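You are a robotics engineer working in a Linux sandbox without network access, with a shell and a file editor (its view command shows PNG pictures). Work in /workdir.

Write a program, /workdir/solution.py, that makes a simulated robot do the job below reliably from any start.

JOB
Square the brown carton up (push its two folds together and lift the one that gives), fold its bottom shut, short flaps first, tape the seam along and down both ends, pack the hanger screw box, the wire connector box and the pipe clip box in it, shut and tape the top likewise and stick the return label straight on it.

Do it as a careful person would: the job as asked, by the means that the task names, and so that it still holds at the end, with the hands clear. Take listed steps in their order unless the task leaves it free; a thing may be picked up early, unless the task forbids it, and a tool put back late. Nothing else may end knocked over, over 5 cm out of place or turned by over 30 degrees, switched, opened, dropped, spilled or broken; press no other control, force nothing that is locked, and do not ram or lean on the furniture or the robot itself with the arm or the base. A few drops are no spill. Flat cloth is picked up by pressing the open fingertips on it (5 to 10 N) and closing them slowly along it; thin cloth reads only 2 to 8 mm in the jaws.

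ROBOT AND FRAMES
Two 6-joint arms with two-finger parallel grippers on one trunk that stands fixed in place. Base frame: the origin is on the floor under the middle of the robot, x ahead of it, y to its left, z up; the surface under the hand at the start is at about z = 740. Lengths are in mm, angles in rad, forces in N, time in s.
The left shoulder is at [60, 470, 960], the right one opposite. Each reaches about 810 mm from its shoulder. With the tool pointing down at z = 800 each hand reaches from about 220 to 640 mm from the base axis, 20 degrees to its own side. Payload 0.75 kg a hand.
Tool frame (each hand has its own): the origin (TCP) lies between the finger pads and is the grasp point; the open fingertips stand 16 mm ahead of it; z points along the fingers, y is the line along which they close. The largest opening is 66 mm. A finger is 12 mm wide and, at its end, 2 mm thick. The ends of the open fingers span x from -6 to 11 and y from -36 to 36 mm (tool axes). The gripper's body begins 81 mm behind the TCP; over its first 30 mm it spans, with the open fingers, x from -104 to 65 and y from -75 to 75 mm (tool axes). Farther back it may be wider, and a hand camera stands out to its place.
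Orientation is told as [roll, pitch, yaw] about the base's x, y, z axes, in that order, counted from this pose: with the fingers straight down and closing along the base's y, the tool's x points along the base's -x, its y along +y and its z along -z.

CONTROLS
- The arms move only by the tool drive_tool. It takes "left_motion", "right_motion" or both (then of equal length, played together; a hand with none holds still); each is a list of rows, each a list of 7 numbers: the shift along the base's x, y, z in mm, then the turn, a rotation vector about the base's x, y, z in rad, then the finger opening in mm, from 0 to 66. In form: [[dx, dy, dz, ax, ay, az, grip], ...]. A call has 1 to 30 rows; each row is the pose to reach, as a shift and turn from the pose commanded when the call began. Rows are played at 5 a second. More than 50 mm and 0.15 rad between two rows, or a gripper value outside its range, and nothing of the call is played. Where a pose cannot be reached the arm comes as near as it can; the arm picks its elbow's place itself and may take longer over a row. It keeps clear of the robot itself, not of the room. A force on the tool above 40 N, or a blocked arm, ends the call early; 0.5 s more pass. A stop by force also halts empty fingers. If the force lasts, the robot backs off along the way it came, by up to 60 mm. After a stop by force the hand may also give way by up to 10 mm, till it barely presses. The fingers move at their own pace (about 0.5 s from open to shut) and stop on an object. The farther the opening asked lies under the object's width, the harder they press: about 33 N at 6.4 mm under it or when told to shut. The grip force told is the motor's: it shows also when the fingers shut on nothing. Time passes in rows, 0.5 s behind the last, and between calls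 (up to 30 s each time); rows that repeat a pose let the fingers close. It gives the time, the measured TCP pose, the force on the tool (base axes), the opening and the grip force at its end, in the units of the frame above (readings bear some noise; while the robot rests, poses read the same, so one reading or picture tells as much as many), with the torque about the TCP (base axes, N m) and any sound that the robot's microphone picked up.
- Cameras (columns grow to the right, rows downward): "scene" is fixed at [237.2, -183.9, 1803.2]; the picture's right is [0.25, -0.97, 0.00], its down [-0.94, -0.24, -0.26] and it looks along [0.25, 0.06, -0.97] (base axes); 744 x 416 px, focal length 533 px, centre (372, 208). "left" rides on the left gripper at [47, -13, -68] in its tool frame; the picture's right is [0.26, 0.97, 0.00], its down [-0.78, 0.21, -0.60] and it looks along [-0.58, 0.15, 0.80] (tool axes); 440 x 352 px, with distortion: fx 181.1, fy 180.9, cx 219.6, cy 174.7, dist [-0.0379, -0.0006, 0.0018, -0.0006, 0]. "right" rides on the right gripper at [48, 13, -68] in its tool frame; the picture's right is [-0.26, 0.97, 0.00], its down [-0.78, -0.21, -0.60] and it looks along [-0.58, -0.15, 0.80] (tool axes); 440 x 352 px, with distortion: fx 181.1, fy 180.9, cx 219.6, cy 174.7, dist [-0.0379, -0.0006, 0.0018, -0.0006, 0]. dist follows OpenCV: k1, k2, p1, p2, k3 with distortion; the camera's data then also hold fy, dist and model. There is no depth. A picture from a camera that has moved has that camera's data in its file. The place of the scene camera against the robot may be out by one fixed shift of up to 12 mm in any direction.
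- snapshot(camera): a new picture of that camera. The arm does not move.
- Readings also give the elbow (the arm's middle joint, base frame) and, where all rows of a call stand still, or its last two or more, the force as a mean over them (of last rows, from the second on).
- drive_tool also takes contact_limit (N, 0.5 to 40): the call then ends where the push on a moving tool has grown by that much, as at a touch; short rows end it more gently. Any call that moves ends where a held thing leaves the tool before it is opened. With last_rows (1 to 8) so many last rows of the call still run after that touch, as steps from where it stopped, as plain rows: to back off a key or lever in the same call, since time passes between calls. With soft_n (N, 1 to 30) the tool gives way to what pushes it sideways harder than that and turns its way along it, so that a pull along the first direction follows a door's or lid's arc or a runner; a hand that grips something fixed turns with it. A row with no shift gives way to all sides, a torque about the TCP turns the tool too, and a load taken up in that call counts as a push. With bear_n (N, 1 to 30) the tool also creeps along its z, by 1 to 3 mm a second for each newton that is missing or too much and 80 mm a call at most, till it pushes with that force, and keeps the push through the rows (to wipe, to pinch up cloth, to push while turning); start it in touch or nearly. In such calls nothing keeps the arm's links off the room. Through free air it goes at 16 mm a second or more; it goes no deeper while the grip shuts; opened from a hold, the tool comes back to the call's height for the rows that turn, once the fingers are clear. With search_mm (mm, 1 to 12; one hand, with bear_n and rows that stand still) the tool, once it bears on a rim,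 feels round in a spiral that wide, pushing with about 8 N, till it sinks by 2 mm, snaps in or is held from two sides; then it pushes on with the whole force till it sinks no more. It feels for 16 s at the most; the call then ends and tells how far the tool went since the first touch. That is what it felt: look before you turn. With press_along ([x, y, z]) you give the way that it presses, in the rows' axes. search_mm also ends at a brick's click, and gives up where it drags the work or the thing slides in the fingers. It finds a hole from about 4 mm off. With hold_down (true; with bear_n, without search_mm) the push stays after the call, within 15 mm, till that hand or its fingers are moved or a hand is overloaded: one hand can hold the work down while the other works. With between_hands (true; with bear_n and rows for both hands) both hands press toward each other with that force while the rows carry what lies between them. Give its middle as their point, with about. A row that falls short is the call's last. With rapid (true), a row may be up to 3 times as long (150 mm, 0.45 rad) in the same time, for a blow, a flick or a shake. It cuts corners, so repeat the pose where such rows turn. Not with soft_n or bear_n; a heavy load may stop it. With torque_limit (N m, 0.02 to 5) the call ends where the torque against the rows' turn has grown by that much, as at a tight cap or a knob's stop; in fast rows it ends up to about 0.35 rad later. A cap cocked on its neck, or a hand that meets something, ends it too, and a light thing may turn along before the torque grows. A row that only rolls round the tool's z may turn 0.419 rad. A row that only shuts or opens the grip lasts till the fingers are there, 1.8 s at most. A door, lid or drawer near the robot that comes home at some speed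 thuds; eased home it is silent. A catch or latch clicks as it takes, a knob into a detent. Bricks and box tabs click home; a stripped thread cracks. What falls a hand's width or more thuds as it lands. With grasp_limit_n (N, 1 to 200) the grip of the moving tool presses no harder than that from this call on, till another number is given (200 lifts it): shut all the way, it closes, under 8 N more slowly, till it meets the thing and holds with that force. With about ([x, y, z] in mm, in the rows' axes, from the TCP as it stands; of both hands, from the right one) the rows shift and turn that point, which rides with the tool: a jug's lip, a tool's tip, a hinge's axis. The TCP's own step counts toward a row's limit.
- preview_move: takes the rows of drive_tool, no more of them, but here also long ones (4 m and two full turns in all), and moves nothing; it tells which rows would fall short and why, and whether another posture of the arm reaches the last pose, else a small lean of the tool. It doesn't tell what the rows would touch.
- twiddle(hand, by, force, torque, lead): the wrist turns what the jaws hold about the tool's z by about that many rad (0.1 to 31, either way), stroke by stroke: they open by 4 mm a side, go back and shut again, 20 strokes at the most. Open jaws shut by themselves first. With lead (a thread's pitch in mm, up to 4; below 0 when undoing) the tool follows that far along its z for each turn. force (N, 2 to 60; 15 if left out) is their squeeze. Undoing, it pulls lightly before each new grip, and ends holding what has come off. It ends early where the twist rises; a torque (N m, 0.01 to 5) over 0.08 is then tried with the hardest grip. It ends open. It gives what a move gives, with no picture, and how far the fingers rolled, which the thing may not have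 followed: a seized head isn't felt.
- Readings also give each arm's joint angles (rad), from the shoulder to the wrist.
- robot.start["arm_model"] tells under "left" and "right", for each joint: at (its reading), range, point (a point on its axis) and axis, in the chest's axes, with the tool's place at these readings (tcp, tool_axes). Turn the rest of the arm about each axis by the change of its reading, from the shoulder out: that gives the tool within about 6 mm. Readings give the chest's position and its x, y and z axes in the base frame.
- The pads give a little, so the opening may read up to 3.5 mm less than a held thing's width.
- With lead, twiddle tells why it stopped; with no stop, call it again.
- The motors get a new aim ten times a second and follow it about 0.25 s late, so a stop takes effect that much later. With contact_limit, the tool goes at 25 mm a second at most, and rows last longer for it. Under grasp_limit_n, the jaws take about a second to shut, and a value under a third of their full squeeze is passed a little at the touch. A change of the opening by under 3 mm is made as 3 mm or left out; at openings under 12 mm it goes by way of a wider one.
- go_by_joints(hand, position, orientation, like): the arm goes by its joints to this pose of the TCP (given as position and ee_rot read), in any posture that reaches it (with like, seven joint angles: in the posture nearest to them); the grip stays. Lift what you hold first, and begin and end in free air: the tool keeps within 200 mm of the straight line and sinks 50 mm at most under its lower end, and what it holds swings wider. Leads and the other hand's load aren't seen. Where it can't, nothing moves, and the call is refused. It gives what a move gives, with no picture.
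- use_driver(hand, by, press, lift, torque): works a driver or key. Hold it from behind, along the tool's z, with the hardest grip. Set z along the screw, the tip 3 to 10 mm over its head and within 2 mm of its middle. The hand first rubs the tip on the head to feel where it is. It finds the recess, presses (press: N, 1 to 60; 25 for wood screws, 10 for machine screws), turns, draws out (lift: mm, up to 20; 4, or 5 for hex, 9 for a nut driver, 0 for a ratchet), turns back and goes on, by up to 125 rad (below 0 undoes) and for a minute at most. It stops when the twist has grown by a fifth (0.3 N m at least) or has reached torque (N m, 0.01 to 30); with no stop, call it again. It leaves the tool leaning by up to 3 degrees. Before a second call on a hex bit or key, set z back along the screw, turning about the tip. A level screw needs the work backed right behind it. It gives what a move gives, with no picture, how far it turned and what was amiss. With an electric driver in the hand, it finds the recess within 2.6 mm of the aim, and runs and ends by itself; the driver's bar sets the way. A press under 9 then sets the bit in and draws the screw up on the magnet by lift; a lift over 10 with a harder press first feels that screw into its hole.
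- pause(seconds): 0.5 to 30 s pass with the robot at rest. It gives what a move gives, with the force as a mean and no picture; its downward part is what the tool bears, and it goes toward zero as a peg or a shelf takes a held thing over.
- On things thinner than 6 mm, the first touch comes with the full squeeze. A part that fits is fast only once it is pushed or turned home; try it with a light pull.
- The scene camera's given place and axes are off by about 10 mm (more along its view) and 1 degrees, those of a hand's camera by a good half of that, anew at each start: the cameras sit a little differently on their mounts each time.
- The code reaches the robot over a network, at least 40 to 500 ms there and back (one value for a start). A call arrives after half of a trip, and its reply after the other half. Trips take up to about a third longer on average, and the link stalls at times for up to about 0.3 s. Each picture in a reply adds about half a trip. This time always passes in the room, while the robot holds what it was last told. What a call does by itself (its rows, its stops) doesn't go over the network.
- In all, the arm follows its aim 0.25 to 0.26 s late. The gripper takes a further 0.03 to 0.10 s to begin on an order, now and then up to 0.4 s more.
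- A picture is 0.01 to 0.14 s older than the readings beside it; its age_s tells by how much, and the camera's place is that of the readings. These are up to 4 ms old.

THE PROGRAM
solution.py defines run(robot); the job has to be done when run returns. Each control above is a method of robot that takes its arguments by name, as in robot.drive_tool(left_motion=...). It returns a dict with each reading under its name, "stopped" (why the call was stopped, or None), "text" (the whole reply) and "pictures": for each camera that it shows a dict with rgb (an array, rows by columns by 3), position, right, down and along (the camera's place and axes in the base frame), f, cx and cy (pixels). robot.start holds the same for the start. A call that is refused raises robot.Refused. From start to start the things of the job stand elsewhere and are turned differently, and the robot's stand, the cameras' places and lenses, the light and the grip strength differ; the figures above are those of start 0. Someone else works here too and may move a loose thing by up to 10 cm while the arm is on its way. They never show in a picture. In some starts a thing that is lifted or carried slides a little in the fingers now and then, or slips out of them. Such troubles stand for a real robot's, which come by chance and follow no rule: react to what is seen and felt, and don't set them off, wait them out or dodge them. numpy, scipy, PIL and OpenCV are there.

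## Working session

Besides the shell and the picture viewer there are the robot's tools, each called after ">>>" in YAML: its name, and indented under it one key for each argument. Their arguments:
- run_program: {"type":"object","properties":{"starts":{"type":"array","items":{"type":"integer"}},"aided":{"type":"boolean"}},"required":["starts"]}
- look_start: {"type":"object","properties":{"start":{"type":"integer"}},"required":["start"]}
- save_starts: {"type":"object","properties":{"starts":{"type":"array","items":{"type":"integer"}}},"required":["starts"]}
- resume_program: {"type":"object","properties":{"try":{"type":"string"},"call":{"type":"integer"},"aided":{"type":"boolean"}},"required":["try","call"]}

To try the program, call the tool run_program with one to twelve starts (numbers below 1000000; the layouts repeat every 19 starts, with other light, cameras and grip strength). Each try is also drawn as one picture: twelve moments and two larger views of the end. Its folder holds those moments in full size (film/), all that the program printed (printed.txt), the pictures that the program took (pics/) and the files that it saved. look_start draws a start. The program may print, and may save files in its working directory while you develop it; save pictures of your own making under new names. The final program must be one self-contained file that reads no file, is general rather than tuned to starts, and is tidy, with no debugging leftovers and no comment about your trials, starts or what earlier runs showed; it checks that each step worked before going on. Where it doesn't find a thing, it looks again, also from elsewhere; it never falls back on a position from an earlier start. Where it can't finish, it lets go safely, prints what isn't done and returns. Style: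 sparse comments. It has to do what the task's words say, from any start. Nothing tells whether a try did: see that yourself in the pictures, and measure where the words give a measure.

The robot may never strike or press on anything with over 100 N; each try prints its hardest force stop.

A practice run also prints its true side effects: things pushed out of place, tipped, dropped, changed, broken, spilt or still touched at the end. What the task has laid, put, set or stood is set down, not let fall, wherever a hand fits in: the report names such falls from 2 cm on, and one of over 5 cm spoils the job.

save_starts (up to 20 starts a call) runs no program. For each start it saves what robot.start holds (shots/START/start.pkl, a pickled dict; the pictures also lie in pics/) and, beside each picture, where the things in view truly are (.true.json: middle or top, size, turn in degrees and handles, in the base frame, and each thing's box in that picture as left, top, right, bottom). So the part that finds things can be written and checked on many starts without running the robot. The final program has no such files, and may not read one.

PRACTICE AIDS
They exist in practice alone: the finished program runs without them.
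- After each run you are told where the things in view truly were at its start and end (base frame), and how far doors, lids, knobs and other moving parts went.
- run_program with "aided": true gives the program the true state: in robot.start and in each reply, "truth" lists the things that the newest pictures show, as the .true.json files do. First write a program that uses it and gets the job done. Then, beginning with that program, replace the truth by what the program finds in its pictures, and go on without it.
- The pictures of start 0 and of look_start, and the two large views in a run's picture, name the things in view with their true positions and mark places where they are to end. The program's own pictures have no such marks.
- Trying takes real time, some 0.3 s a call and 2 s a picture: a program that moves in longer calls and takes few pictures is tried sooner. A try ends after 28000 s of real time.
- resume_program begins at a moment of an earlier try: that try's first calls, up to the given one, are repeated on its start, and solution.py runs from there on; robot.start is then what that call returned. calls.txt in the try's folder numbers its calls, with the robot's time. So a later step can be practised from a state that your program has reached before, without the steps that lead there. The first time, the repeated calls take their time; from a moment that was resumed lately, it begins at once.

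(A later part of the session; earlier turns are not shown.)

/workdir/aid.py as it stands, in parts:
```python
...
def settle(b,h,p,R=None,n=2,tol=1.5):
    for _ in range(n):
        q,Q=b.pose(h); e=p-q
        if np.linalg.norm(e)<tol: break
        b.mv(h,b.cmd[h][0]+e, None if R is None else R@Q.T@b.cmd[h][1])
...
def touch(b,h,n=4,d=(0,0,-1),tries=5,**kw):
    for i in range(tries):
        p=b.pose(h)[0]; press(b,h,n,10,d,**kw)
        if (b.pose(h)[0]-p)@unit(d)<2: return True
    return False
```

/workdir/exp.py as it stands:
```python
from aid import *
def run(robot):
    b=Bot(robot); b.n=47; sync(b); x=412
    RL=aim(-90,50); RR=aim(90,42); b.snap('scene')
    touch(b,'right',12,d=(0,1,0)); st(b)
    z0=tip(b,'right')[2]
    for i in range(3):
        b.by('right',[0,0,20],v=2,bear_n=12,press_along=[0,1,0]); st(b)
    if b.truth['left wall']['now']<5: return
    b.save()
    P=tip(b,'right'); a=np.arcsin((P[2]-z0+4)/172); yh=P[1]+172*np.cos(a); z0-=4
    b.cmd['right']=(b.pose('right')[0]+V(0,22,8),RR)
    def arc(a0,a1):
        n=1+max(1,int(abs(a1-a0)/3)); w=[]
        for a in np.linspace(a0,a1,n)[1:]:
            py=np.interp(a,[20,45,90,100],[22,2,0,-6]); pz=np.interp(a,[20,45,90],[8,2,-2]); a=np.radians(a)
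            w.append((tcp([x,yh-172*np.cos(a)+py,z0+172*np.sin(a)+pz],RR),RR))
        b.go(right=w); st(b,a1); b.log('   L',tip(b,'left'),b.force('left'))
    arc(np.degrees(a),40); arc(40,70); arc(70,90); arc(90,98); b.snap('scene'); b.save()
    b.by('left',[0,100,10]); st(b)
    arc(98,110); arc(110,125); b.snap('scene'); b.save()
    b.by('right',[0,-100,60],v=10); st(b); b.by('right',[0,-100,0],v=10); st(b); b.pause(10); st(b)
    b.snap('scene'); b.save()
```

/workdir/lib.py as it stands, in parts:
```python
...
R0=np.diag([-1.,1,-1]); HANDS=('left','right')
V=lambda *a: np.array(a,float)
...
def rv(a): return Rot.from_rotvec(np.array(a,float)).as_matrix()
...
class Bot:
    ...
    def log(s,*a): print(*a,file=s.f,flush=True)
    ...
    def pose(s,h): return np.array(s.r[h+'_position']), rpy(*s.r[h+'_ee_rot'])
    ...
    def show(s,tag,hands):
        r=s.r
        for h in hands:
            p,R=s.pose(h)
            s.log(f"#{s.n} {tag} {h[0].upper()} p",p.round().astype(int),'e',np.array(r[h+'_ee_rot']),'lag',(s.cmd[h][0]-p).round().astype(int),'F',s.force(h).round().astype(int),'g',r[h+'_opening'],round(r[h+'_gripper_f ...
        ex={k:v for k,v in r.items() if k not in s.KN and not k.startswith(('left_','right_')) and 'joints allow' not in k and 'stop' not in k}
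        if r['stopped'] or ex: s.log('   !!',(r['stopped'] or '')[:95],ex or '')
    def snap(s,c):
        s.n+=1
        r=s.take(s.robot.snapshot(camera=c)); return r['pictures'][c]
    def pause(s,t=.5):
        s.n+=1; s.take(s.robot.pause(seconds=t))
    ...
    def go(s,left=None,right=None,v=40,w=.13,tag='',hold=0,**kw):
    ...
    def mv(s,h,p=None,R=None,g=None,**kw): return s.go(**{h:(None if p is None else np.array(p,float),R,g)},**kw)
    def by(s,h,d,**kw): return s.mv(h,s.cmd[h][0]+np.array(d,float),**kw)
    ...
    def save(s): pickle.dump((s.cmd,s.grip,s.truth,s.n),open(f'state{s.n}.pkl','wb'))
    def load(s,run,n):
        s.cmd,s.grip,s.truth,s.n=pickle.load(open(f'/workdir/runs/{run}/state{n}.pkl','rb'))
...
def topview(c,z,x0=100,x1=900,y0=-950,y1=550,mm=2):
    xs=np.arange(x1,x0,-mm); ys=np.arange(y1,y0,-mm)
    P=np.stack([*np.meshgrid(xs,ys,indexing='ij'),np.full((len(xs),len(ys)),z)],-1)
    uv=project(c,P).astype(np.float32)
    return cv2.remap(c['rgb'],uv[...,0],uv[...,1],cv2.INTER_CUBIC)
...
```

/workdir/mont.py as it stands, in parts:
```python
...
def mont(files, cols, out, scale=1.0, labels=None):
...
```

View /workdir/start0/pics/000_scene.png

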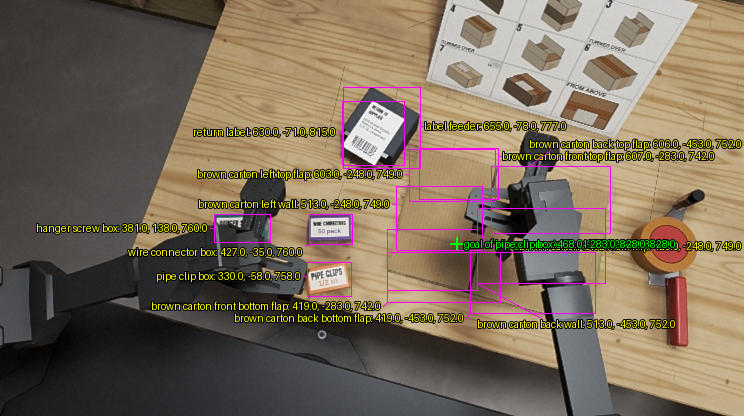

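```bash
cd /workdir; ls runs runs/010_start5 runs/010_start5/pics; cat lk.py mont.py last.sh tr.py; cat shots/5/*scene*.true.json | python3 -c "
import json,sys
d=json.load(sys.stdin)
for t in (d if isinstance(d,list) else d.get('things',d)): print(t)"; cat runs/010_start5/log.txt
```

```text
runs:
002_start0
003_start0
004_start5
005_start5
006_start5
007_start5
008_start5
009_start5
010_start5
011_start5
012_start4
013_start5
014_start5
015_start5
016_start5

runs/010_start5:
calls.txt
film
film.png
log.txt
pics
printed.txt
solution.py
state18.pkl
state7.pkl

runs/010_start5/pics:
079_scene.json
079_scene.png
081_scene.json
081_scene.png
087_scene.json
087_scene.png
091_scene.json
091_scene.png
097_scene.json
097_scene.png
101_scene.json
101_scene.png
import sys,glob,cv2,os
from mont import mont
# usage: lk.py cols scale [filter] [run]; hand pictures are turned upright
run=sorted(glob.glob('/workdir/runs/*'),key=lambda s:int(os.path.basename(s).split('_')[0]))[-1] if len(sys.argv)<5 else glob.glob(f'/workdir/runs/{sys.argv[4]}*')[0]
fs=sorted(glob.glob(run+'/pics/*.png'),key=lambda s:int(os.path.basename(s).split('_')[0]))
fs=[f for f in fs if not os.path.basename(f).startswith('000')]
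flt=sys.argv[3] if len(sys.argv)>3 else ''
if ':' in flt:
    c,sl=flt.split('/') if '/' in flt else ('',flt)
    fs=[f for f in fs if c in os.path.basename(f)][slice(*[int(x) if x else None for x in sl.split(':')])]
else: fs=[f for f in fs if any(k in os.path.basename(f) for k in flt.split(','))]
ims=[cv2.imread(f) for f in fs]
ims=[i if 'scene' in f else i[::-1,::-1].copy() for i,f in zip(ims,fs)]
mont(ims,int(sys.argv[1]),'/workdir/v/a.png',float(sys.argv[2]),[os.path.basename(f) for f in fs]); print(run,len(fs))
import sys, cv2, numpy as np
def mont(files, cols, out, scale=1.0, labels=None):
    ims=[cv2.imread(f) if isinstance(f,str) else f for f in files]
    ims=[cv2.resize(i,None,fx=scale,fy=scale,interpolation=cv2.INTER_CUBIC if scale>1 else cv2.INTER_AREA) for i in ims]
    h=max(i.shape[0] for i in ims); w=max(i.shape[1] for i in ims)
    rows=(len(ims)+cols-1)//cols
    M=np.zeros((rows*h,cols*w,3),np.uint8)
    for k,i in enumerate(ims):
        r,c=divmod(k,cols); M[r*h:r*h+i.shape[0],c*w:c*w+i.shape[1]]=i
        lab=labels[k] if labels else (files[k][-28:] if isinstance(files[k],str) else str(k))
        cv2.putText(M,lab,(c*w+3,r*h+14),cv2.FONT_HERSHEY_SIMPLEX,0.45,(0,255,255),1)
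    cv2.imwrite(out,M)
if __name__=='__main__':
    mont(sys.argv[4:],int(sys.argv[2]),sys.argv[1],float(sys.argv[3]))
#!/bin/bash
ls -d /workdir/runs/* | sort -V | tail -1
import json,pickle,numpy as np
names=set()
for s in range(19):
    T={}
    for c in ('scene','left','right'):
        for t in json.load(open(f'shots/{s}/pics/000_{c}.true.json'))['things']: T[t['name']]=t
    names|=set(T)
    d=pickle.load(open(f'shots/{s}/start.pkl','rb'))
    def f(n):
        t=T.get(n)
        if not t: return '-'
        c=t.get('centre',t.get('top'))
        return '%d,%d,%d/%s'%(*c,int(t.get('yaw',0)))
    print(s,'in',f('brown carton inside'),T['brown carton inside']['size'],'H',f('hanger screw box'),'W',f('wire connector box'),'P',f('pipe clip box'),'L',f('return label'),'F',f('label feeder'),'cam',d['pictures']['scene']['position'].round(),d['pictures']['scene']['f'])
print(names)
for s in (1,2,3):
  for c in ('scene',):
    for t in json.load(open(f'shots/{s}/pics/000_{c}.true.json'))['things']:
        if 'carton' not in t['name'] or 'wall' in t['name']: t.pop('box');print(s,t)
#1  L p [421  41 764] e [ 0.   -0.97 -1.54] lag [-6  2 -7] F [ 3  7 11] g 65.8 0
    in=[367.0, -97.0, 831.0]/-90 W=[22.5] B(lrfb)= 0 - 0 0 T= 0 - 0 0 bw [413.0, -373.0, 805.0]
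#3  R p [ 413 -370  846] e [ 0.01 -0.73  1.54] lag [-2  1  7] F [  4 -12  -1] g 66.0 0
   35 in=[367.0, -97.0, 831.0]/-90 W=[35.8] B(lrfb)= 0 - 0 0 T= 0 - 0 0 bw [412.0, -355.0, 840.0]
#4  R p [ 416 -341  879] e [ 0.01 -0.73  1.51] lag [-5  5  3] F [ -3 -15   9] g 66.0 0
   50 in=[367.0, -97.0, 831.0]/-90 W=[50.6] B(lrfb)= 0 - 0 0 T= 0 - 0 0 bw [412.0, -326.0, 872.0]
#5  R p [ 418 -278  914] e [ 0.02 -0.76  1.5 ] lag [-7 -7 -9] F [ 0 -9 19] g 65.8 0
   70 in=[367.0, -98.0, 832.0]/-90 W=[75.6] B(lrfb)= 0 - 0 0 T= 0 - 0 0 bw [412.0, -262.0, 907.0]
#6  R p [ 405 -212  907] e [ 0.03 -0.74  1.56] lag [  6 -18   3] F [-4 -5  2] g 66.0 0
   90 in=[369.0, -98.0, 841.0]/-88 W=[97.6] B(lrfb)= 0 - 0 0 T= 0 - 0 0 bw [414.0, -190.0, 929.0]
#8  R p [ 407 -297  901] e [ 0.04 -0.74  1.55] lag [  4 -23   9] F [11  1 -5] g 66.0 0
    in=[369.0, -98.0, 841.0]/-88 W=[71.5] B(lrfb)= 0 0 0 0 T= 0 0 0 0 bw [393.0, -284.0, 909.0]
    in=[369.0, -98.0, 841.0]/-88 W=[71.4] B(lrfb)= 0 0 0 0 T= 0 0 0 0 bw [393.0, -284.0, 909.0]
#11  R p [ 417 -179  896] e [ 0.01 -0.74  1.55] lag [-6  1  0] F [-12 -21  15] g 66.0 0
   110 in=[354.0, -25.0, 885.0]/-89 W=[51.0] B(lrfb)= 0 0 0 0 T= 0 0 0 0 bw [400.0, -164.0, 1070.0]
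#12  R p [ 406 -267  886] e [ 0.04 -0.73  1.55] lag [  6 -22  10] F [11  1 -6] g 66.0 0
    in=[354.0, -25.0, 885.0]/-89 W=[52.7] B(lrfb)= 0 0 0 0 T= 0 0 0 0 bw [396.0, -284.0, 968.0]
    in=[354.0, -25.0, 885.0]/-89 W=[52.7] B(lrfb)= 0 0 0 0 T= 0 0 0 0 bw [396.0, -285.0, 968.0]
#14  R p [ 447 -199  879] e [-0.07 -0.7   1.58] lag [0 0 0] F [12  3 -6] g 66.0 0
   !! stopped in row 12 (right hand): the arm was blocked (hand on something outside); the commanded  
   125 in=[370.0, -38.0, 870.0]/-86 W=[60.1] B(lrfb)= 0 0 0 0 T= 2 0 1 0 bw [425.0, -196.0, 1011.0]
#16  R p [ 447 -325  902] e [-0.07 -0.71  1.58] lag [ 0 -4 -2] F [12  1 -5] g 66.0 0
    in=[370.0, -38.0, 870.0]/-86 W=[31.4] B(lrfb)= 0 0 0 0 T= 1 0 - 0 bw [425.0, -346.0, 832.0]
    in=[370.0, -38.0, 870.0]/-86 W=[31.4] B(lrfb)= 0 0 0 0 T= 1 0 - 0 bw [425.0, -346.0, 832.0]cat: 'shots/5/*scene*.true.json': No such file or directory
Traceback (most recent call last):
  File "<string>", line 3, in <module>
    d=json.load(sys.stdin)
json.decoder.JSONDecodeError: Expecting value: line 1 column 1 (char 0)
```

```bash
cd /workdir; python3 lk.py 2 0.9 scene 010; ls shots/5 shots/5/pics; python3 -c "
import json
d=json.load(open('shots/5/pics/000_scene.true.json'))
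for t in d['things']:
    t.pop('box'); print(t)
print([k for k in d if k!='things'])"
```

```text
/workdir/runs/010_start5 6
shots/5:
pics
start.pkl

shots/5/pics:
000_left.json
000_left.png
000_left.true.json
000_right.json
000_right.png
000_right.true.json
000_scene.json
000_scene.png
000_scene.true.json
{'name': 'hanger screw box', 'centre': [398.0, 162.0, 760.0], 'size': [105.0, 55.0, 40.0], 'yaw': 84.0, 'tilt': 0, 'foot_top_z': [740.0, 780.0]}Traceback (most recent call last):
  File "<string>", line 5, in <module>
    t.pop('box'); print(t)
    ~~~~~^^^^^^^
KeyError: 'box'
```

View /workdir/runs/010_start5/film.png

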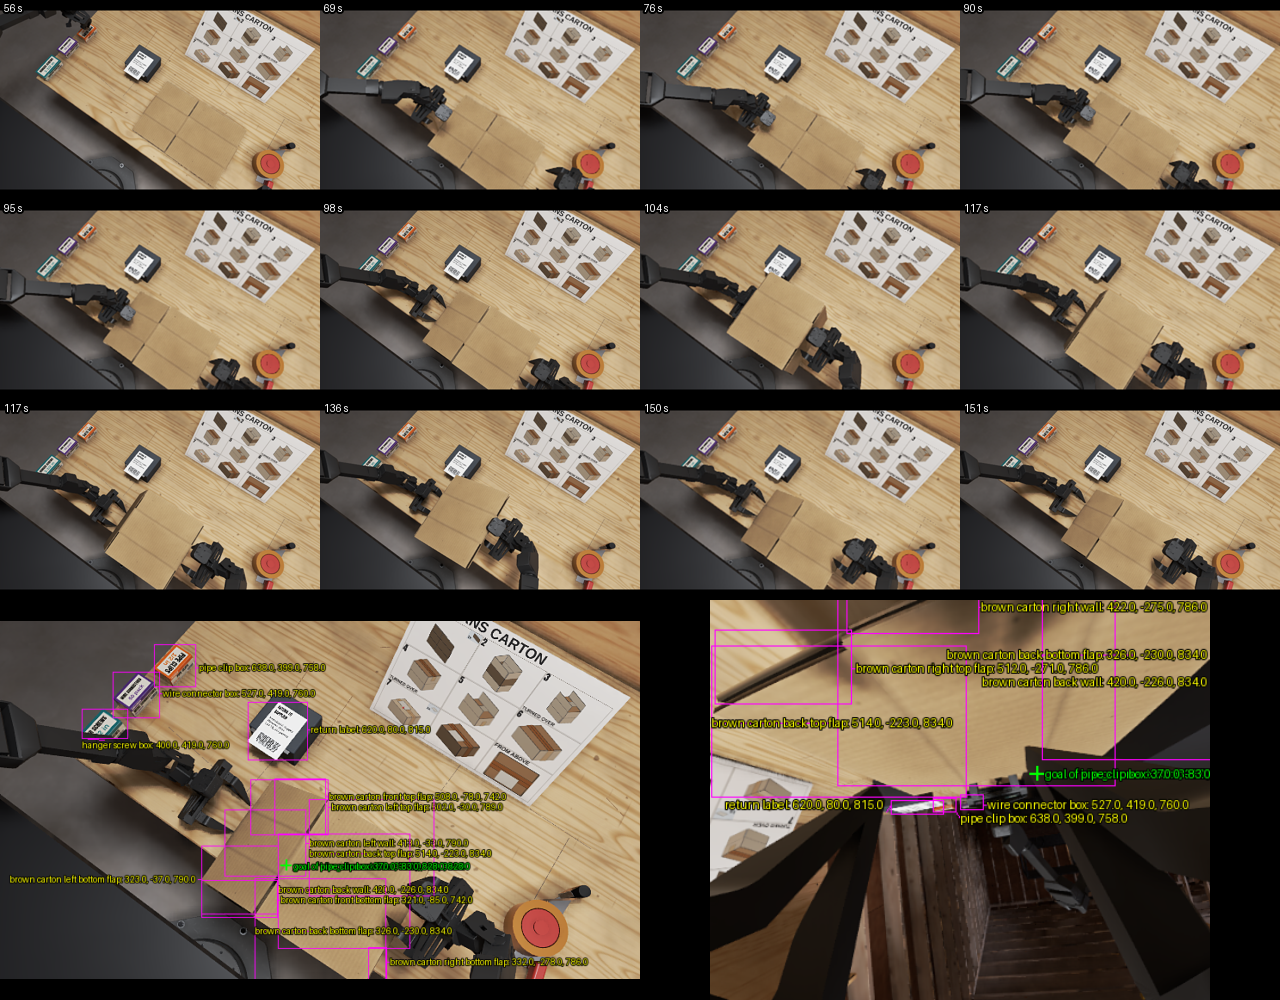

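```bash
cd /workdir; cat > maps.py <<'E'
from lib import *
from mont import mont
def truth(s):
    T={}
    for c in ('scene','left','right'):
        for t in json.load(open(f'shots/{s}/pics/000_{c}.true.json'))['things']: T[t['name'].replace('brown carton ','')]=t
    return T
if __name__=='__main__':
    ims=[]
    for s in range(19):
        d=pickle.load(open(f'shots/{s}/start.pkl','rb'))
        im=topview(d['pictures']['scene'],745,150,850,-850,500,mm=4.3)[...,::-1].copy()
        f=lambda x,y:(int((500-y)/4.3),int((850-x)/4.3))
        for y in (470,-470): cv2.circle(im,f(60,y),int(600/4.3),(0,255,0),1)
        cv2.line(im,f(150,0),f(850,0),(255,0,0),1); cv2.line(im,f(400,500),f(400,-850),(255,0,0),1)
        ims.append(im)
    mont(ims,4,'v/a.png',1,[str(s) for s in range(19)])
E
python3 maps.py; python3 - <<'E'
import sys; sys.path.insert(0,'/workdir')
from maps import *
T=truth(5)
for k,t in T.items():
    if 'flap' not in k or 'left' in k: t.pop('box',0); print(t)
E
ls runs/002_start0/pics runs/003_start0/pics runs/012_start4/pics | grep png | tr '\n' ' '
```

```text
{'name': 'hanger screw box', 'centre': [398.0, 162.0, 760.0], 'size': [105.0, 55.0, 40.0], 'yaw': 84.0, 'tilt': 0, 'foot_top_z': [740.0, 780.0]}
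{'name': 'brown carton inside', 'top': [475.0, -165.0, 828.0], 'size': [228.0, 158.0], 'yaw': -90.0}
{'name': 'wire connector box', 'centre': [503.0, 227.0, 760.0], 'size': [85.0, 52.0, 40.0], 'yaw': -74.0, 'tilt': 0, 'foot_top_z': [740.0, 780.0]}
{'name': 'pipe clip box', 'centre': [512.0, 92.0, 758.0], 'size': [80.0, 50.0, 36.0], 'yaw': 139.0, 'tilt': 0, 'foot_top_z': [740.0, 776.0]}
{'name': 'return label', 'centre': [620.0, 80.0, 815.0], 'size': [76.0, 114.0, 0.0], 'yaw': -90.0, 'tilt': 0, 'foot_top_z': [814.0, 816.0]}
{'name': 'brown carton left bottom flap', 'centre': [430.0, -130.0, 749.0], 'handles': [[395.0, -157.0, 750.0]], 'moves': 'turns', 'axis': [0.0, -1.0, 0.03], 'pivot': [473.0, -130.0, 749.0], 'now': 0.0, 'shut_open': [90.0, 0.0]}
{'name': 'brown carton left wall', 'centre': [520.0, -130.0, 749.0], 'moves': 'turns', 'axis': [-1.0, 0.0, 0.0], 'pivot': [520.0, -215.0, 750.0], 'now': 2.0, 'shut_open': [90.0, 0.0]}
{'name': 'brown carton back wall', 'centre': [520.0, -335.0, 752.0], 'moves': 'turns', 'axis': [-1.0, 0.0, 0.0], 'pivot': [520.0, -455.0, 750.0], 'now': 178.0, 'shut_open': [90.0, 0.0]}
{'name': 'brown carton left top flap', 'centre': [610.0, -130.0, 749.0], 'handles': [[645.0, -130.0, 749.0]], 'moves': 'turns', 'axis': [0.0, 1.0, -0.03], 'pivot': [567.0, -130.0, 749.0], 'now': 0.0, 'shut_open': [90.0, 0.0]}
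{'name': 'label feeder', 'centre': [646.0, 80.0, 777.0], 'size': [120.0, 118.0, 75.0], 'yaw': -90.0, 'tilt': 0, 'foot_top_z': [740.0, 815.0]}
000_left.png 000_right.png 000_scene.png 003_right.png 006_right.png 009_right.png 013_right.png 014_scene.png 000_left.png 000_right.png 000_scene.png 005_right.png 010_right.png 015_right.png 019_right.png 000_left.png 000_right.png 000_scene.png 
```

View /workdir/v/a.png

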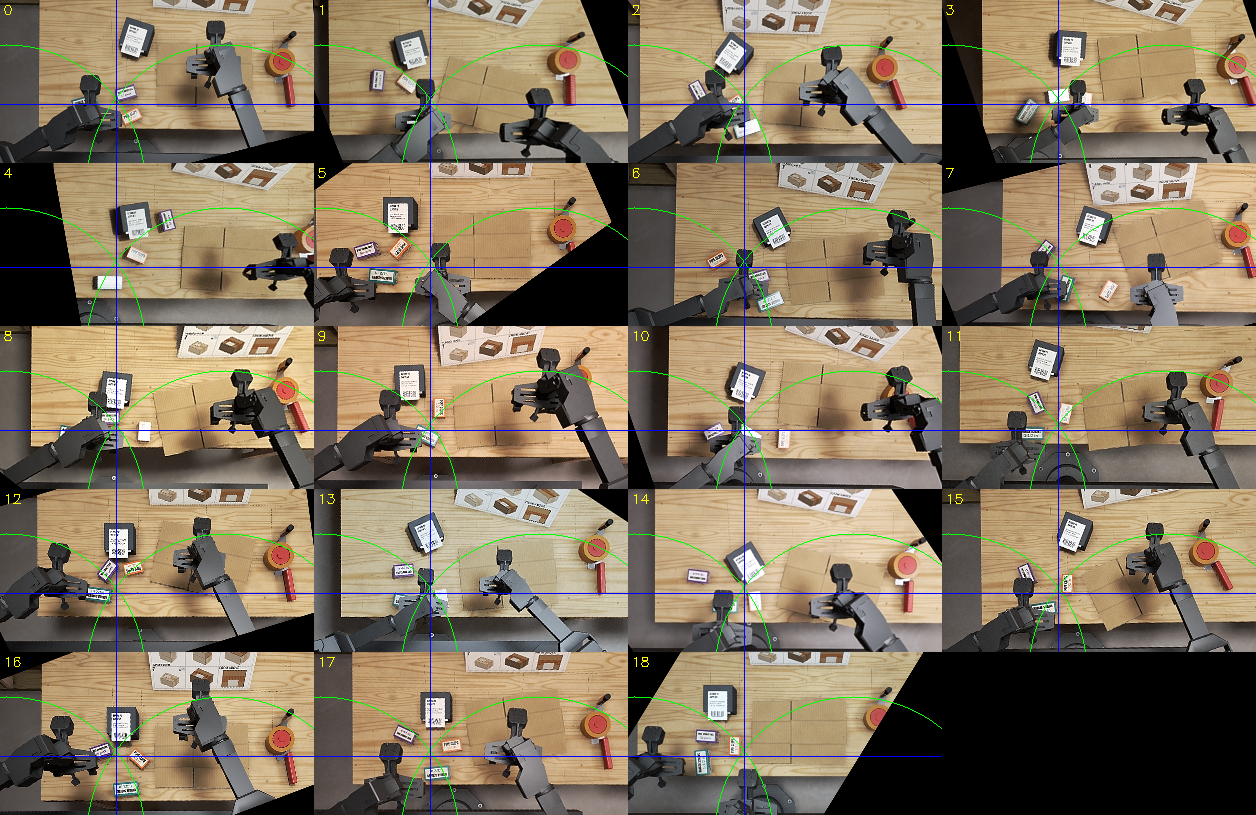

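```bash
cd /workdir; python3 lk.py 2 1.4 right 003
```

```text
/workdir/runs/003_start0 4
```

View /workdir/v/a.png

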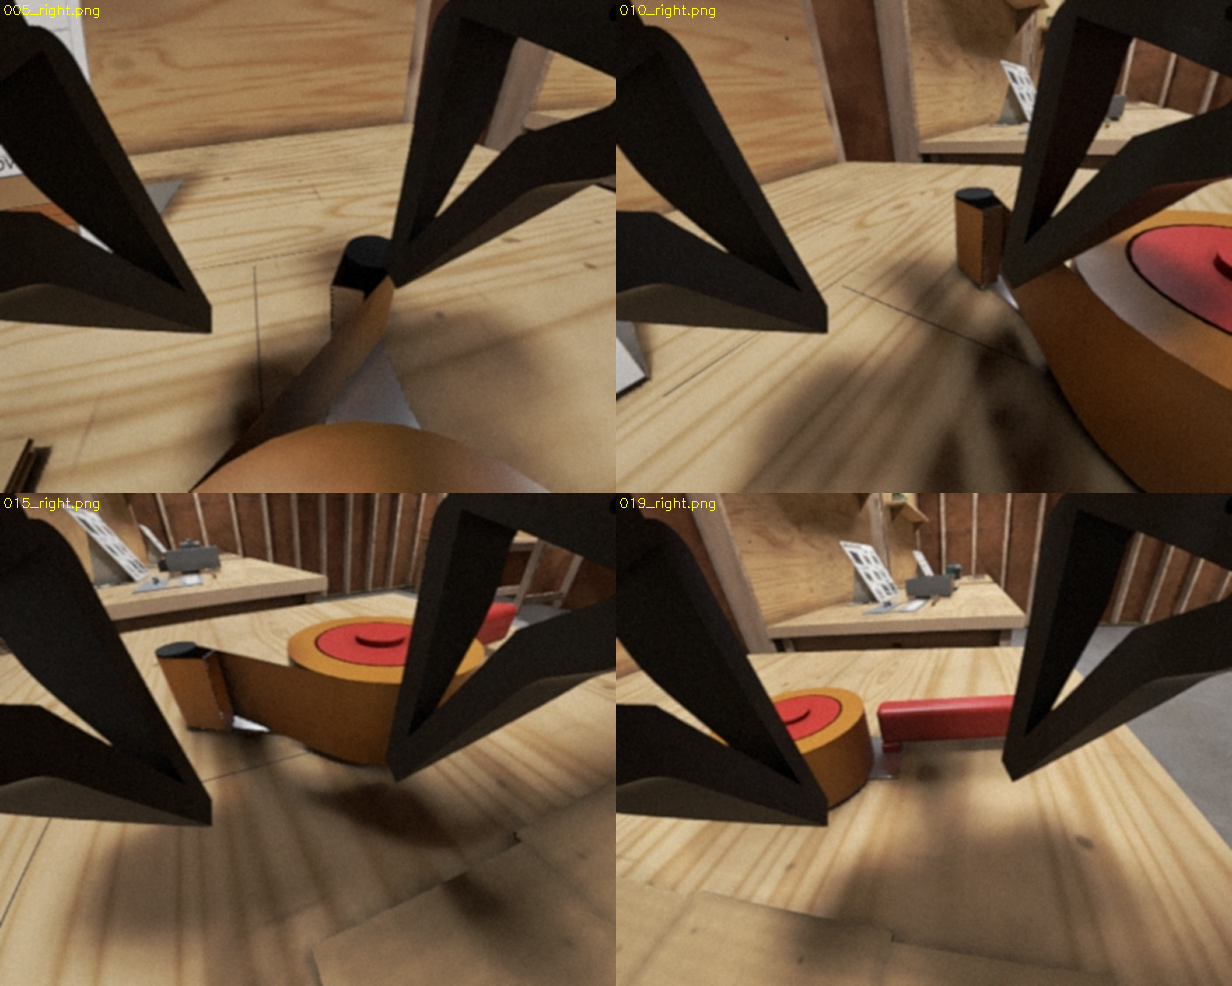

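```bash
cd /workdir; python3 - <<'E'
from maps import *
ims=[]
for s in (2,16,12):
    T=truth(s); print([ (k,t) for k,t in T.items() if 'gun' in k or 'tape' in k])
    d=pickle.load(open(f'shots/{s}/start.pkl','rb')); c=d['pictures']['scene']; print(c['position'],c['f'])
    g=[t for k,t in T.items() if 'gun' in k][0]['centre']
    x0,y0=int(g[0])-180,int(g[1])-100
    im=topview(c,795,x0,x0+360,y0,y0+200,mm=.5)[...,::-1].copy()
    for i in range(0,720,100): cv2.line(im,(0,i),(400,i),(255,255,0),1)
    for i in range(0,400,100): cv2.line(im,(i,0),(i,720),(255,255,0),1)
    ims.append(im)
mont(ims,3,'v/a.png',1)
E
```

```text
[]
[ 178.     0.1 1760.6] 399.0Traceback (most recent call last):
  File "<stdin>", line 6, in <module>
IndexError: list index out of range
```

View /workdir/v/a.png

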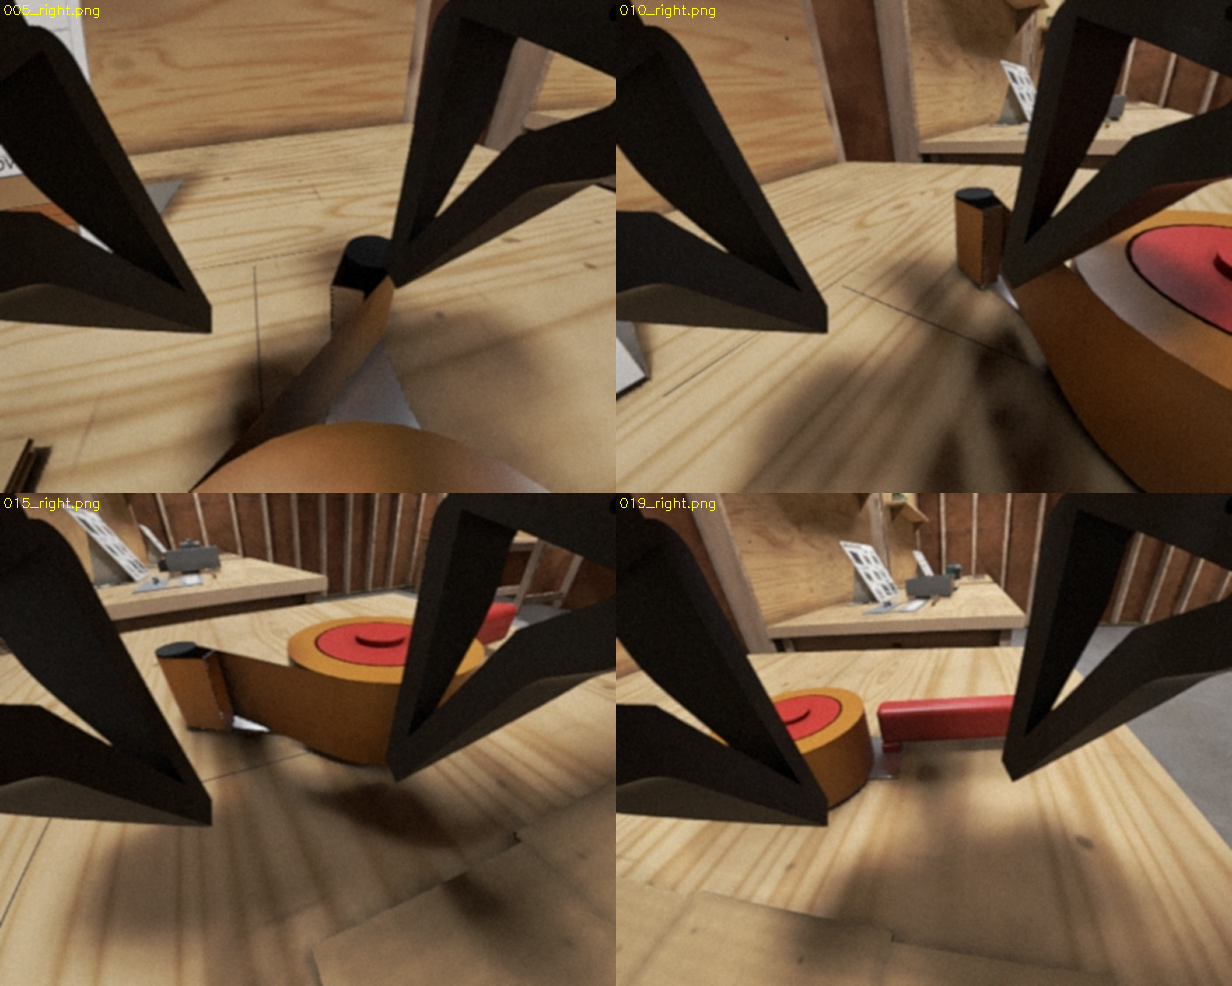

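```bash
cd /workdir; grep -l -i "gun" -r shots/*/pics/*.true.json runs/*/pics/*.json runs/*/log.txt runs/*/*.txt 2>/dev/null | head; python3 - <<'E'
from maps import *
ims=[]
for s,g in ((2,(560,-640)),(16,(500,-680)),(1,(560,-590))):
    T=truth(s)
    d=pickle.load(open(f'shots/{s}/start.pkl','rb')); c=d['pictures']['scene']; print(c['position'],c['f'],list(T))
    x0,y0=int(g[0])-210,int(g[1])-100
    im=topview(c,795,x0,x0+360,y0,y0+200,mm=.5)[...,::-1].copy()
    for i in range(0,720,100): cv2.line(im,(0,i),(400,i),(255,255,0),1)
    for i in range(0,400,100): cv2.line(im,(i,0),(i,720),(255,255,0),1)
    ims.append(im)
mont(ims,3,'v/a.png',1)
E
```

```text
shots/10/pics/000_left.true.json
shots/10/pics/000_right.true.json
shots/10/pics/000_scene.true.json
shots/11/pics/000_left.true.json
shots/11/pics/000_right.true.json
shots/11/pics/000_scene.true.json
shots/12/pics/000_left.true.json
shots/12/pics/000_right.true.json
shots/12/pics/000_scene.true.json
shots/15/pics/000_left.true.json
[ 178.     0.1 1760.6] 399.0 ['hanger screw box', 'inside', 'wire connector box', 'pipe clip box', 'return label', 'left bottom flap', 'front bottom flap', 'left wall', 'back bottom flap', 'back wall', 'left top flap', 'front top flap', 'back top flap', 'label feeder']
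[ 100.5 -306.8 1760.5] 541.5 ['brown carton', 'hanger screw box', 'inside', 'wire connector box', 'pipe clip box', 'return label', 'left wall', 'back wall', 'front bottom flap', 'left bottom flap', 'back bottom flap', 'front top flap', 'left top flap', 'back top flap', 'label feeder', 'leaflet']
[ 357.5  206.1 1729.2] 375.0 ['hanger screw box', 'inside', 'wire connector box', 'pipe clip box', 'return label', 'front bottom flap', 'left bottom flap', 'back bottom flap', 'left wall', 'back wall', 'label feeder', 'left top flap', 'front top flap', 'back top flap']
```

View /workdir/v/a.png

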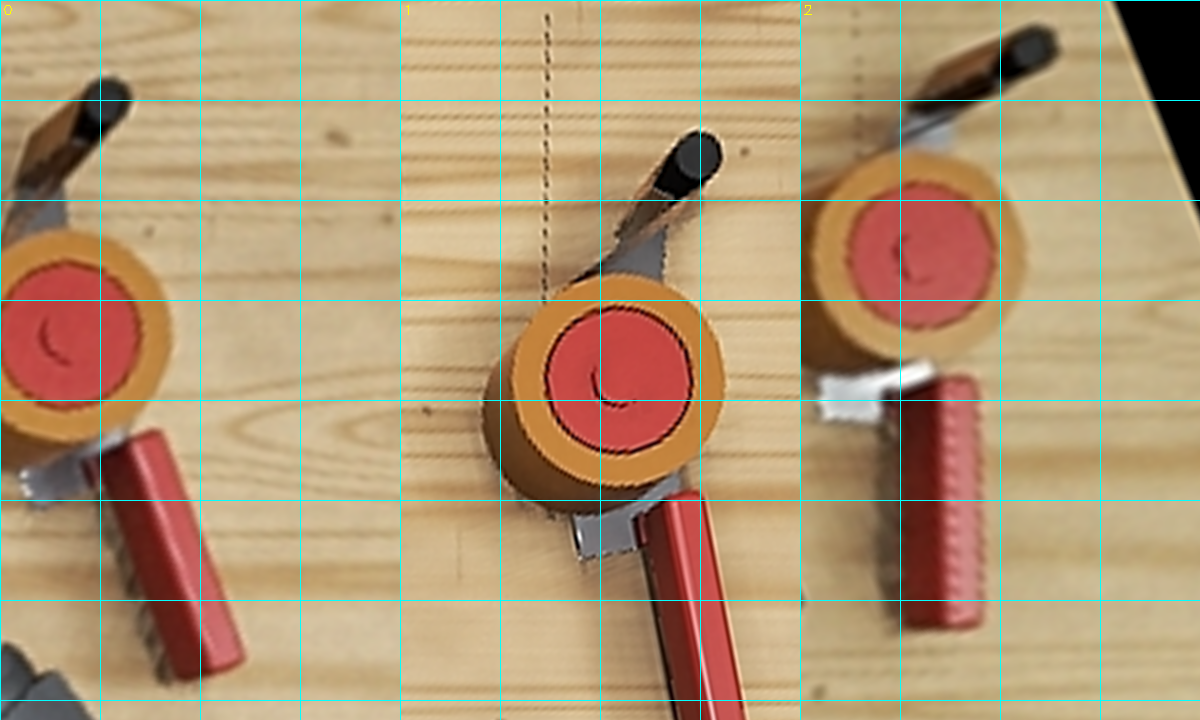

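```bash
cd /workdir; python3 -c "
import json
d=json.load(open('shots/12/pics/000_scene.true.json'))
print({k:v for k,v in d.items() if k!='things'})
print([t for t in d['things'] if 'gun' in json.dumps(t) or t['name']=='brown carton'])"; cat runs/003_start0/solution.py | head -40; cat runs/003_start0/log.txt | head
```

```text
{'time_s': 0.0}
[{'name': 'red tape gun', 'centre': [494.0, -696.0, 769.0], 'size': [307.0, 125.0, 58.0], 'yaw': 10.0, 'tilt': 0, 'foot_top_z': [740.0, 798.0], 'handles': [[405.0, -729.0, 769.0]], 'box': [623, 199, 705, 371]}]
import sys; sys.path.insert(0,'/workdir')
from exp import run
#1  L p [ 300  351 1056] e [-0.01  0.01  0.  ] lag [ 0 -1 -6] F [ 7 -4  4] g 66.0 0
#2  R p [ 586 -700  899] e [ 0.01 -0.2  -0.01] lag [4 0 1] F [-13   6  -1] g 66.0 0
#3  R p [ 653 -688  811] e [ 0.01 -0.29 -0.  ] lag [ 7 -2  4] F [-17   7   3] g 66.0 0
#5  R p [ 656 -689  838] e [ 0.03 -0.27 -0.01] lag [ 4 -1 22] F [-1  0 -5] g 66.0 0
#6  R p [ 617 -598  845] e [-0.02 -0.39 -0.79] lag [ 3 -2 15] F [15 -2 -6] g 66.0 0
#7  R p [ 656 -636  799] e [-0.01 -0.4  -0.8 ] lag [ 4 -4  1] F [-14   3   2] g 66.0 0
#9  R p [ 617 -600  864] e [-0.02 -0.19 -0.8 ] lag [ 3  0 16] F [12 -1 -4] g 66.0 0
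#10  R p [ 617 -570  878] e [-0.02 -0.21 -1.7 ] lag [3 0 2] F [-18   2  -1] g 66.0 0
#11  R p [ 634 -609  788] e [-0.02 -0.21 -1.7 ] lag [ 6 -1  2] F [-18   3   2] g 66.0 0
#13  R p [ 597 -600  864] e [-0.03 -0.02 -1.7 ] lag [ 3  0 16] F [20 -5 -2] g 66.0 0
```

```bash
cd /workdir; cat >> aid.py <<'E'
def gunframe(d,phi):
    phi=np.radians(phi); u=-np.cos(phi)*d-np.sin(phi)*Z; v=-np.sin(phi)*d+np.cos(phi)*Z
    return np.stack([u,v,np.cross(u,v)],1)
def gst(b,tag=''):
    t=b.truth.get('red tape gun'); p,R=b.pose('right')
    if 'red tape gun' in b.seen: b.log('   gun',tag,{k:v for k,v in t.items() if k not in('name','box','size')},'c in tool',(R.T@(V(*t['centre'])-p)).round(),'h',(R.T@(V(*t['handles'][0])-p)).round())
    ex=[k for k in b.seen if 'tape' in k and 'gun' not in k]
    for k in ex: b.log('   ',b.truth[k])
E
cat > exp.py <<'E'
from aid import *
def run(robot):
    b=Bot(robot); h='right'
    t=b.truth['red tape gun']; yaw=np.radians(t['yaw']); G=rv(Z*yaw)
    c=V(*t['handles'][0])+35*G[:,0]-7*Z; R=G@R0
    b.go(right=[(c+V(0,0,200),R,50),(c+V(0,0,50),R,50)],left=(V(300,200,1050),R0)); b.snap('right'); gst(b)
    settle(b,h,c+V(0,0,50),R); b.by(h,[0,0,-50],v=15); b.pause(1); b.show('',[h]); b.mv(h,g=0,hold=4); b.snap('right'); gst(b)
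    b.by(h,[0,0,60],v=10); b.pause(1); b.show('',[h]); gst(b); b.snap('right'); b.by(h,[0,0,140]); gst(b); b.save()
    off=V(190,-36,7)
    def gp(P,phi,d=-X):
        G=gunframe(d,phi); return (np.array(P,float)-G@off,G@R0)
    b.go(right=gp([640,-560,830],40),v=25,w=.08); b.pause(1); b.show('',[h]); b.snap('right'); gst(b); b.snap('scene'); b.save()
    b.go(right=gp([640,-560,785],40),v=15); touch(b,h,5); gst(b); b.snap('right'); b.save()
    b.by(h,[-60,0,0],v=5,bear_n=6,press_along=[0,0,-1]); gst(b); b.snap('right')
    b.by(h,[-100,0,0],v=5,bear_n=6,press_along=[0,0,-1]); gst(b); b.snap('right'); b.snap('scene'); b.save()
    b.by(h,[0,0,50],v=5); gst(b); b.snap('right'); b.snap('scene')
E
```

```text
(no output)
```

>>> run_program:
  starts: [12]
  aided: true

```text
start 12: the program ran to its end; ended at 41 s after 29 calls; force stops 0; side effects: rt gun is still touched; picture: runs/017_start12/film.png
truly, at the start (base frame, mm): hanger screw box middle [371.0, 75.0, 760.0], turned 82.0 degrees; brown carton inside top [493.0, -273.0, 828.0], turned -103.0 degrees; wire connector box middle [473.0, 34.0, 760.0], turned -37.0 degrees; pipe clip box middle [483.0, -72.0, 758.0], turned 103.0 degrees; return label middle [570.0, -20.0, 815.0], turned -90.0 degrees; brown carton front bottom flap middle [445.0, -263.0, 742.0], turned to 0.0 degrees (shut 90.0, open 0.0); brown carton left bottom flap middle [457.0, -229.0, 749.0], turned to 0.0 degrees (shut 90.0, open 0.0); brown carton back bottom flap middle [408.0, -429.0, 752.0], turned to 0.0 degrees (shut 90.0, open 0.0); brown carton left wall middle [545.0, -249.0, 749.0], turned to 2.0 degrees (shut 90.0, open 0.0); brown carton back wall middle [500.0, -449.0, 752.0], turned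 to 178.0 degrees (shut 90.0, open 0.0); brown carton front top flap middle [629.0, -303.0, 742.0], turned to 0.0 degrees (shut 90.0, open 0.0); brown carton left top flap middle [632.0, -268.0, 749.0], turned to 0.0 degrees (shut 90.0, open 0.0); brown carton back top flap middle [592.0, -469.0, 752.0], turned to 0.0 degrees (shut 90.0, open 0.0); label feeder middle [596.0, -20.0, 777.0], turned -90.0 degrees; red tape gun middle [494.0, -696.0, 769.0], turned 10.0 degrees
truly, at the end (base frame, mm): hanger screw box middle [371.0, 75.0, 760.0], turned 82.0 degrees; brown carton inside top [493.0, -273.0, 828.0], turned -103.0 degrees; wire connector box middle [473.0, 34.0, 760.0], turned -37.0 degrees; pipe clip box middle [483.0, -72.0, 758.0], turned 103.0 degrees; return label middle [570.0, -20.0, 815.0], turned -90.0 degrees; red tape gun middle [402.0, -499.0, 852.0], turned 64.0 degrees; brown carton back bottom flap middle [408.0, -429.0, 751.0], turned to 0.4 degrees (shut 90.0, open 0.0); brown carton right wall middle [492.0, -483.0, 745.0], turned to 2.0 degrees (shut 90.0, open 0.0); brown carton back wall middle [500.0, -449.0, 752.0], turned to 178.0 degrees (shut 90.0, open 0.0); brown carton back top flap middle [592.0, -469.0, 751.0], turned to 0.4 degrees (shut 90.0, open 0.0); brown carton front bottom flap middle [445.0, -263.0, 742.0], turned to 0.0 degrees (shut 90.0, open 0.0); brown carton left bottom flap middle [457.0, -229.0, 749.0], turned to 0.0 degrees (shut 90.0, open 0.0); brown carton left wall middle [545.0, -249.0, 749.0], turned to 2.0 degrees (shut 90.0, open 0.0); brown carton front top flap middle [629.0, -303.0, 742.0], turned to 0.0 degrees (shut 90.0, open 0.0); brown carton left top flap middle [632.0, -268.0, 749.0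], turned to 0.0 degrees (shut 90.0, open 0.0)
truly, parts that move: brown carton front bottom flap turns from 90 (shut) to 0 (open) degrees: 0 at the start, 0 to 0 on the way, 0 at the end; brown carton left bottom flap turns from 90 (shut) to 0 (open) degrees: 0 at the start, 0 to 0 on the way, 0 at the end; brown carton back bottom flap turns from 90 (shut) to 0 (open) degrees: 0 at the start, 0 to 0.4 on the way, 0.4 at the end; brown carton left wall turns from 90 (shut) to 0 (open) degrees: 2 at the start, 2 to 2 on the way, 2 at the end; brown carton back wall turns from 90 (shut) to 0 (open) degrees: 178 at the start, 178 to 178 on the way, 178 at the end; brown carton front top flap turns from 90 (shut) to 0 (open) degrees: 0 at the start, 0 to 0 on the way, 0 at the end; brown carton left top flap turns from 90 (shut) to 0 (open) degrees: 0 at the start, 0 to 0 on the way, 0 at the end; brown carton back top flap turns from 90 (shut) to 0 (open) degrees: 0 at the start, 0 to 0.4 on the way, 0.4 at the end
```

```bash
cd /workdir; cat $(./last.sh)/log.txt; python3 lk.py 4 0.72 right
```

```text
#1  L p [ 301  199 1049] e [ 0.01  0.01 -0.  ] lag [-1  1  1] F [ 7 -8  4] g 65.9 0
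#1  R p [ 438 -722  817] e [ 0.01 -0.01  0.17] lag [ 2 -1 -5] F [ 1 -1  4] g 49.9 0
   gun  {'centre': [494.0, -696.0, 769.0], 'yaw': 10.0, 'tilt': 0, 'foot_top_z': [740.0, 798.0], 'handles': [[405.0, -729.0, 769.0]]} c in tool [-59.  16.  49.] h [34. -2. 48.]
#3  R p [ 439 -722  810] e [ 0.01 -0.    0.18] lag [ 2 -2 -4] F [-1  0  4] g 49.9 0
#4  R p [ 438 -722  809] e [0.   0.01 0.17] lag [ 3 -2 -1] F [-9  5  1] g 49.9 0
#5  R p [ 440 -724  763] e [-0.01  0.    0.17] lag [ 1 -1 -5] F [ 1 -1  3] g 49.9 0
#6  R p [ 440 -723  763] e [-0.01  0.    0.17] lag [ 1 -1 -4] F [0 0 5] g 49.9 0
#7  R p [ 440 -724  762] e [-0.01  0.    0.17] lag [ 2 -1 -4] F [ 3 -4  6] g 22.1 28
   gun  {'centre': [494.0, -694.0, 769.0], 'yaw': 9.0, 'tilt': 0, 'foot_top_z': [740.0, 798.0], 'handles': [[404.0, -725.0, 769.0]]} c in tool [-58.  20.  -7.] h [36.  5. -7.]
#9  R p [ 434 -718  803] e [0.03 0.04 0.17] lag [ 7 -7 15] F [  1  -1 -11] g 21.8 28
#10  R p [ 435 -718  804] e [0.03 0.04 0.17] lag [ 7 -6 15] F [  2  -1 -10] g 21.8 28
   gun  {'centre': [491.0, -691.0, 798.0], 'yaw': 6.0, 'tilt': 11, 'foot_top_z': [738.0, 858.0], 'handles': [[402.0, -719.0, 816.0]]} c in tool [-60.  17.   4.] h [ 33.   5. -11.]
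#12  R p [ 440 -722  941] e [0.03 0.04 0.18] lag [ 2 -3 18] F [ 3 -2 -9] g 21.8 28
   gun  {'centre': [490.0, -695.0, 906.0], 'yaw': 8.0, 'tilt': 40, 'foot_top_z': [783.0, 1028.0], 'handles': [[421.0, -723.0, 964.0]]} c in tool [-56.  17.  33.] h [ 19.   3. -23.]
#13  R p [ 518 -553  974] e [ 1.55  0.75 -0.03] lag [0 0 6] F [ 2 -3 -2] g 21.8 28
#14  R p [ 518 -553  974] e [ 1.55  0.75 -0.03] lag [0 0 6] F [ 3 -2 -2] g 21.8 28
   gun  {'centre': [569.0, -522.0, 950.0], 'yaw': 47.0, 'tilt': 116, 'foot_top_z': [804.0, 1095.0], 'handles': [[505.0, -577.0, 992.0]]} c in tool [-53.  18.  32.] h [ 21.   5. -24.]
#17  R p [ 516 -552  933] e [ 1.55  0.76 -0.03] lag [ 1 -1  2] F [-2  0  1] g 21.8 28
#18 press R p [ 516 -551  907] e [ 1.56  0.72 -0.02] lag [ 2 -2  0] F [-3  1  2] g 21.8 28
#19 press R p [ 516 -552  903] e [ 1.57  0.69 -0.02] lag [ 1 -2  0] F [-9  4  6] g 21.8 28
#20 press R p [ 516 -552  903] e [ 1.57  0.69 -0.02] lag [ 1 -1  0] F [-8  5  6] g 21.8 28
   gun  {'centre': [570.0, -520.0, 883.0], 'yaw': 46.0, 'tilt': 115, 'foot_top_z': [743.0, 1023.0], 'handles': [[503.0, -576.0, 920.0]]} c in tool [-54.  19.  33.] h [ 21.   5. -24.]
#22  R p [ 457 -550  863] e [ 1.59  0.7  -0.  ] lag [ 1 -3  0] F [10 -6 -7] g 22.4 28
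   gun  {'centre': [505.0, -502.0, 852.0], 'yaw': 62.0, 'tilt': 132, 'foot_top_z': [744.0, 961.0], 'handles': [[451.0, -579.0, 869.0]]} c in tool [-44.  22.  48.] h [  8.   2. -29.]
#24  R p [ 362 -551  826] e [ 1.62  0.58 -0.01] lag [-5 -2  0] F [ 6 -3  5] g 25.0 28
   gun  {'centre': [412.0, -503.0, 835.0], 'yaw': 58.0, 'tilt': 117, 'foot_top_z': [746.0, 923.0], 'handles': [[355.0, -578.0, 832.0]]} c in tool [-36.  32.  50.] h [  9.   3. -27.]
#27  R p [ 356 -550  860] e [ 1.57  0.74 -0.02] lag [ 1 -3 16] F [  6  -4 -14] g 22.2 28
   gun  {'centre': [402.0, -499.0, 852.0], 'yaw': 64.0, 'tilt': 131, 'foot_top_z': [744.0, 960.0], 'handles': [[351.0, -578.0, 868.0]]} c in tool [-38.  25.  52.] h [  9.   3. -28.]
/workdir/runs/017_start12 8
```

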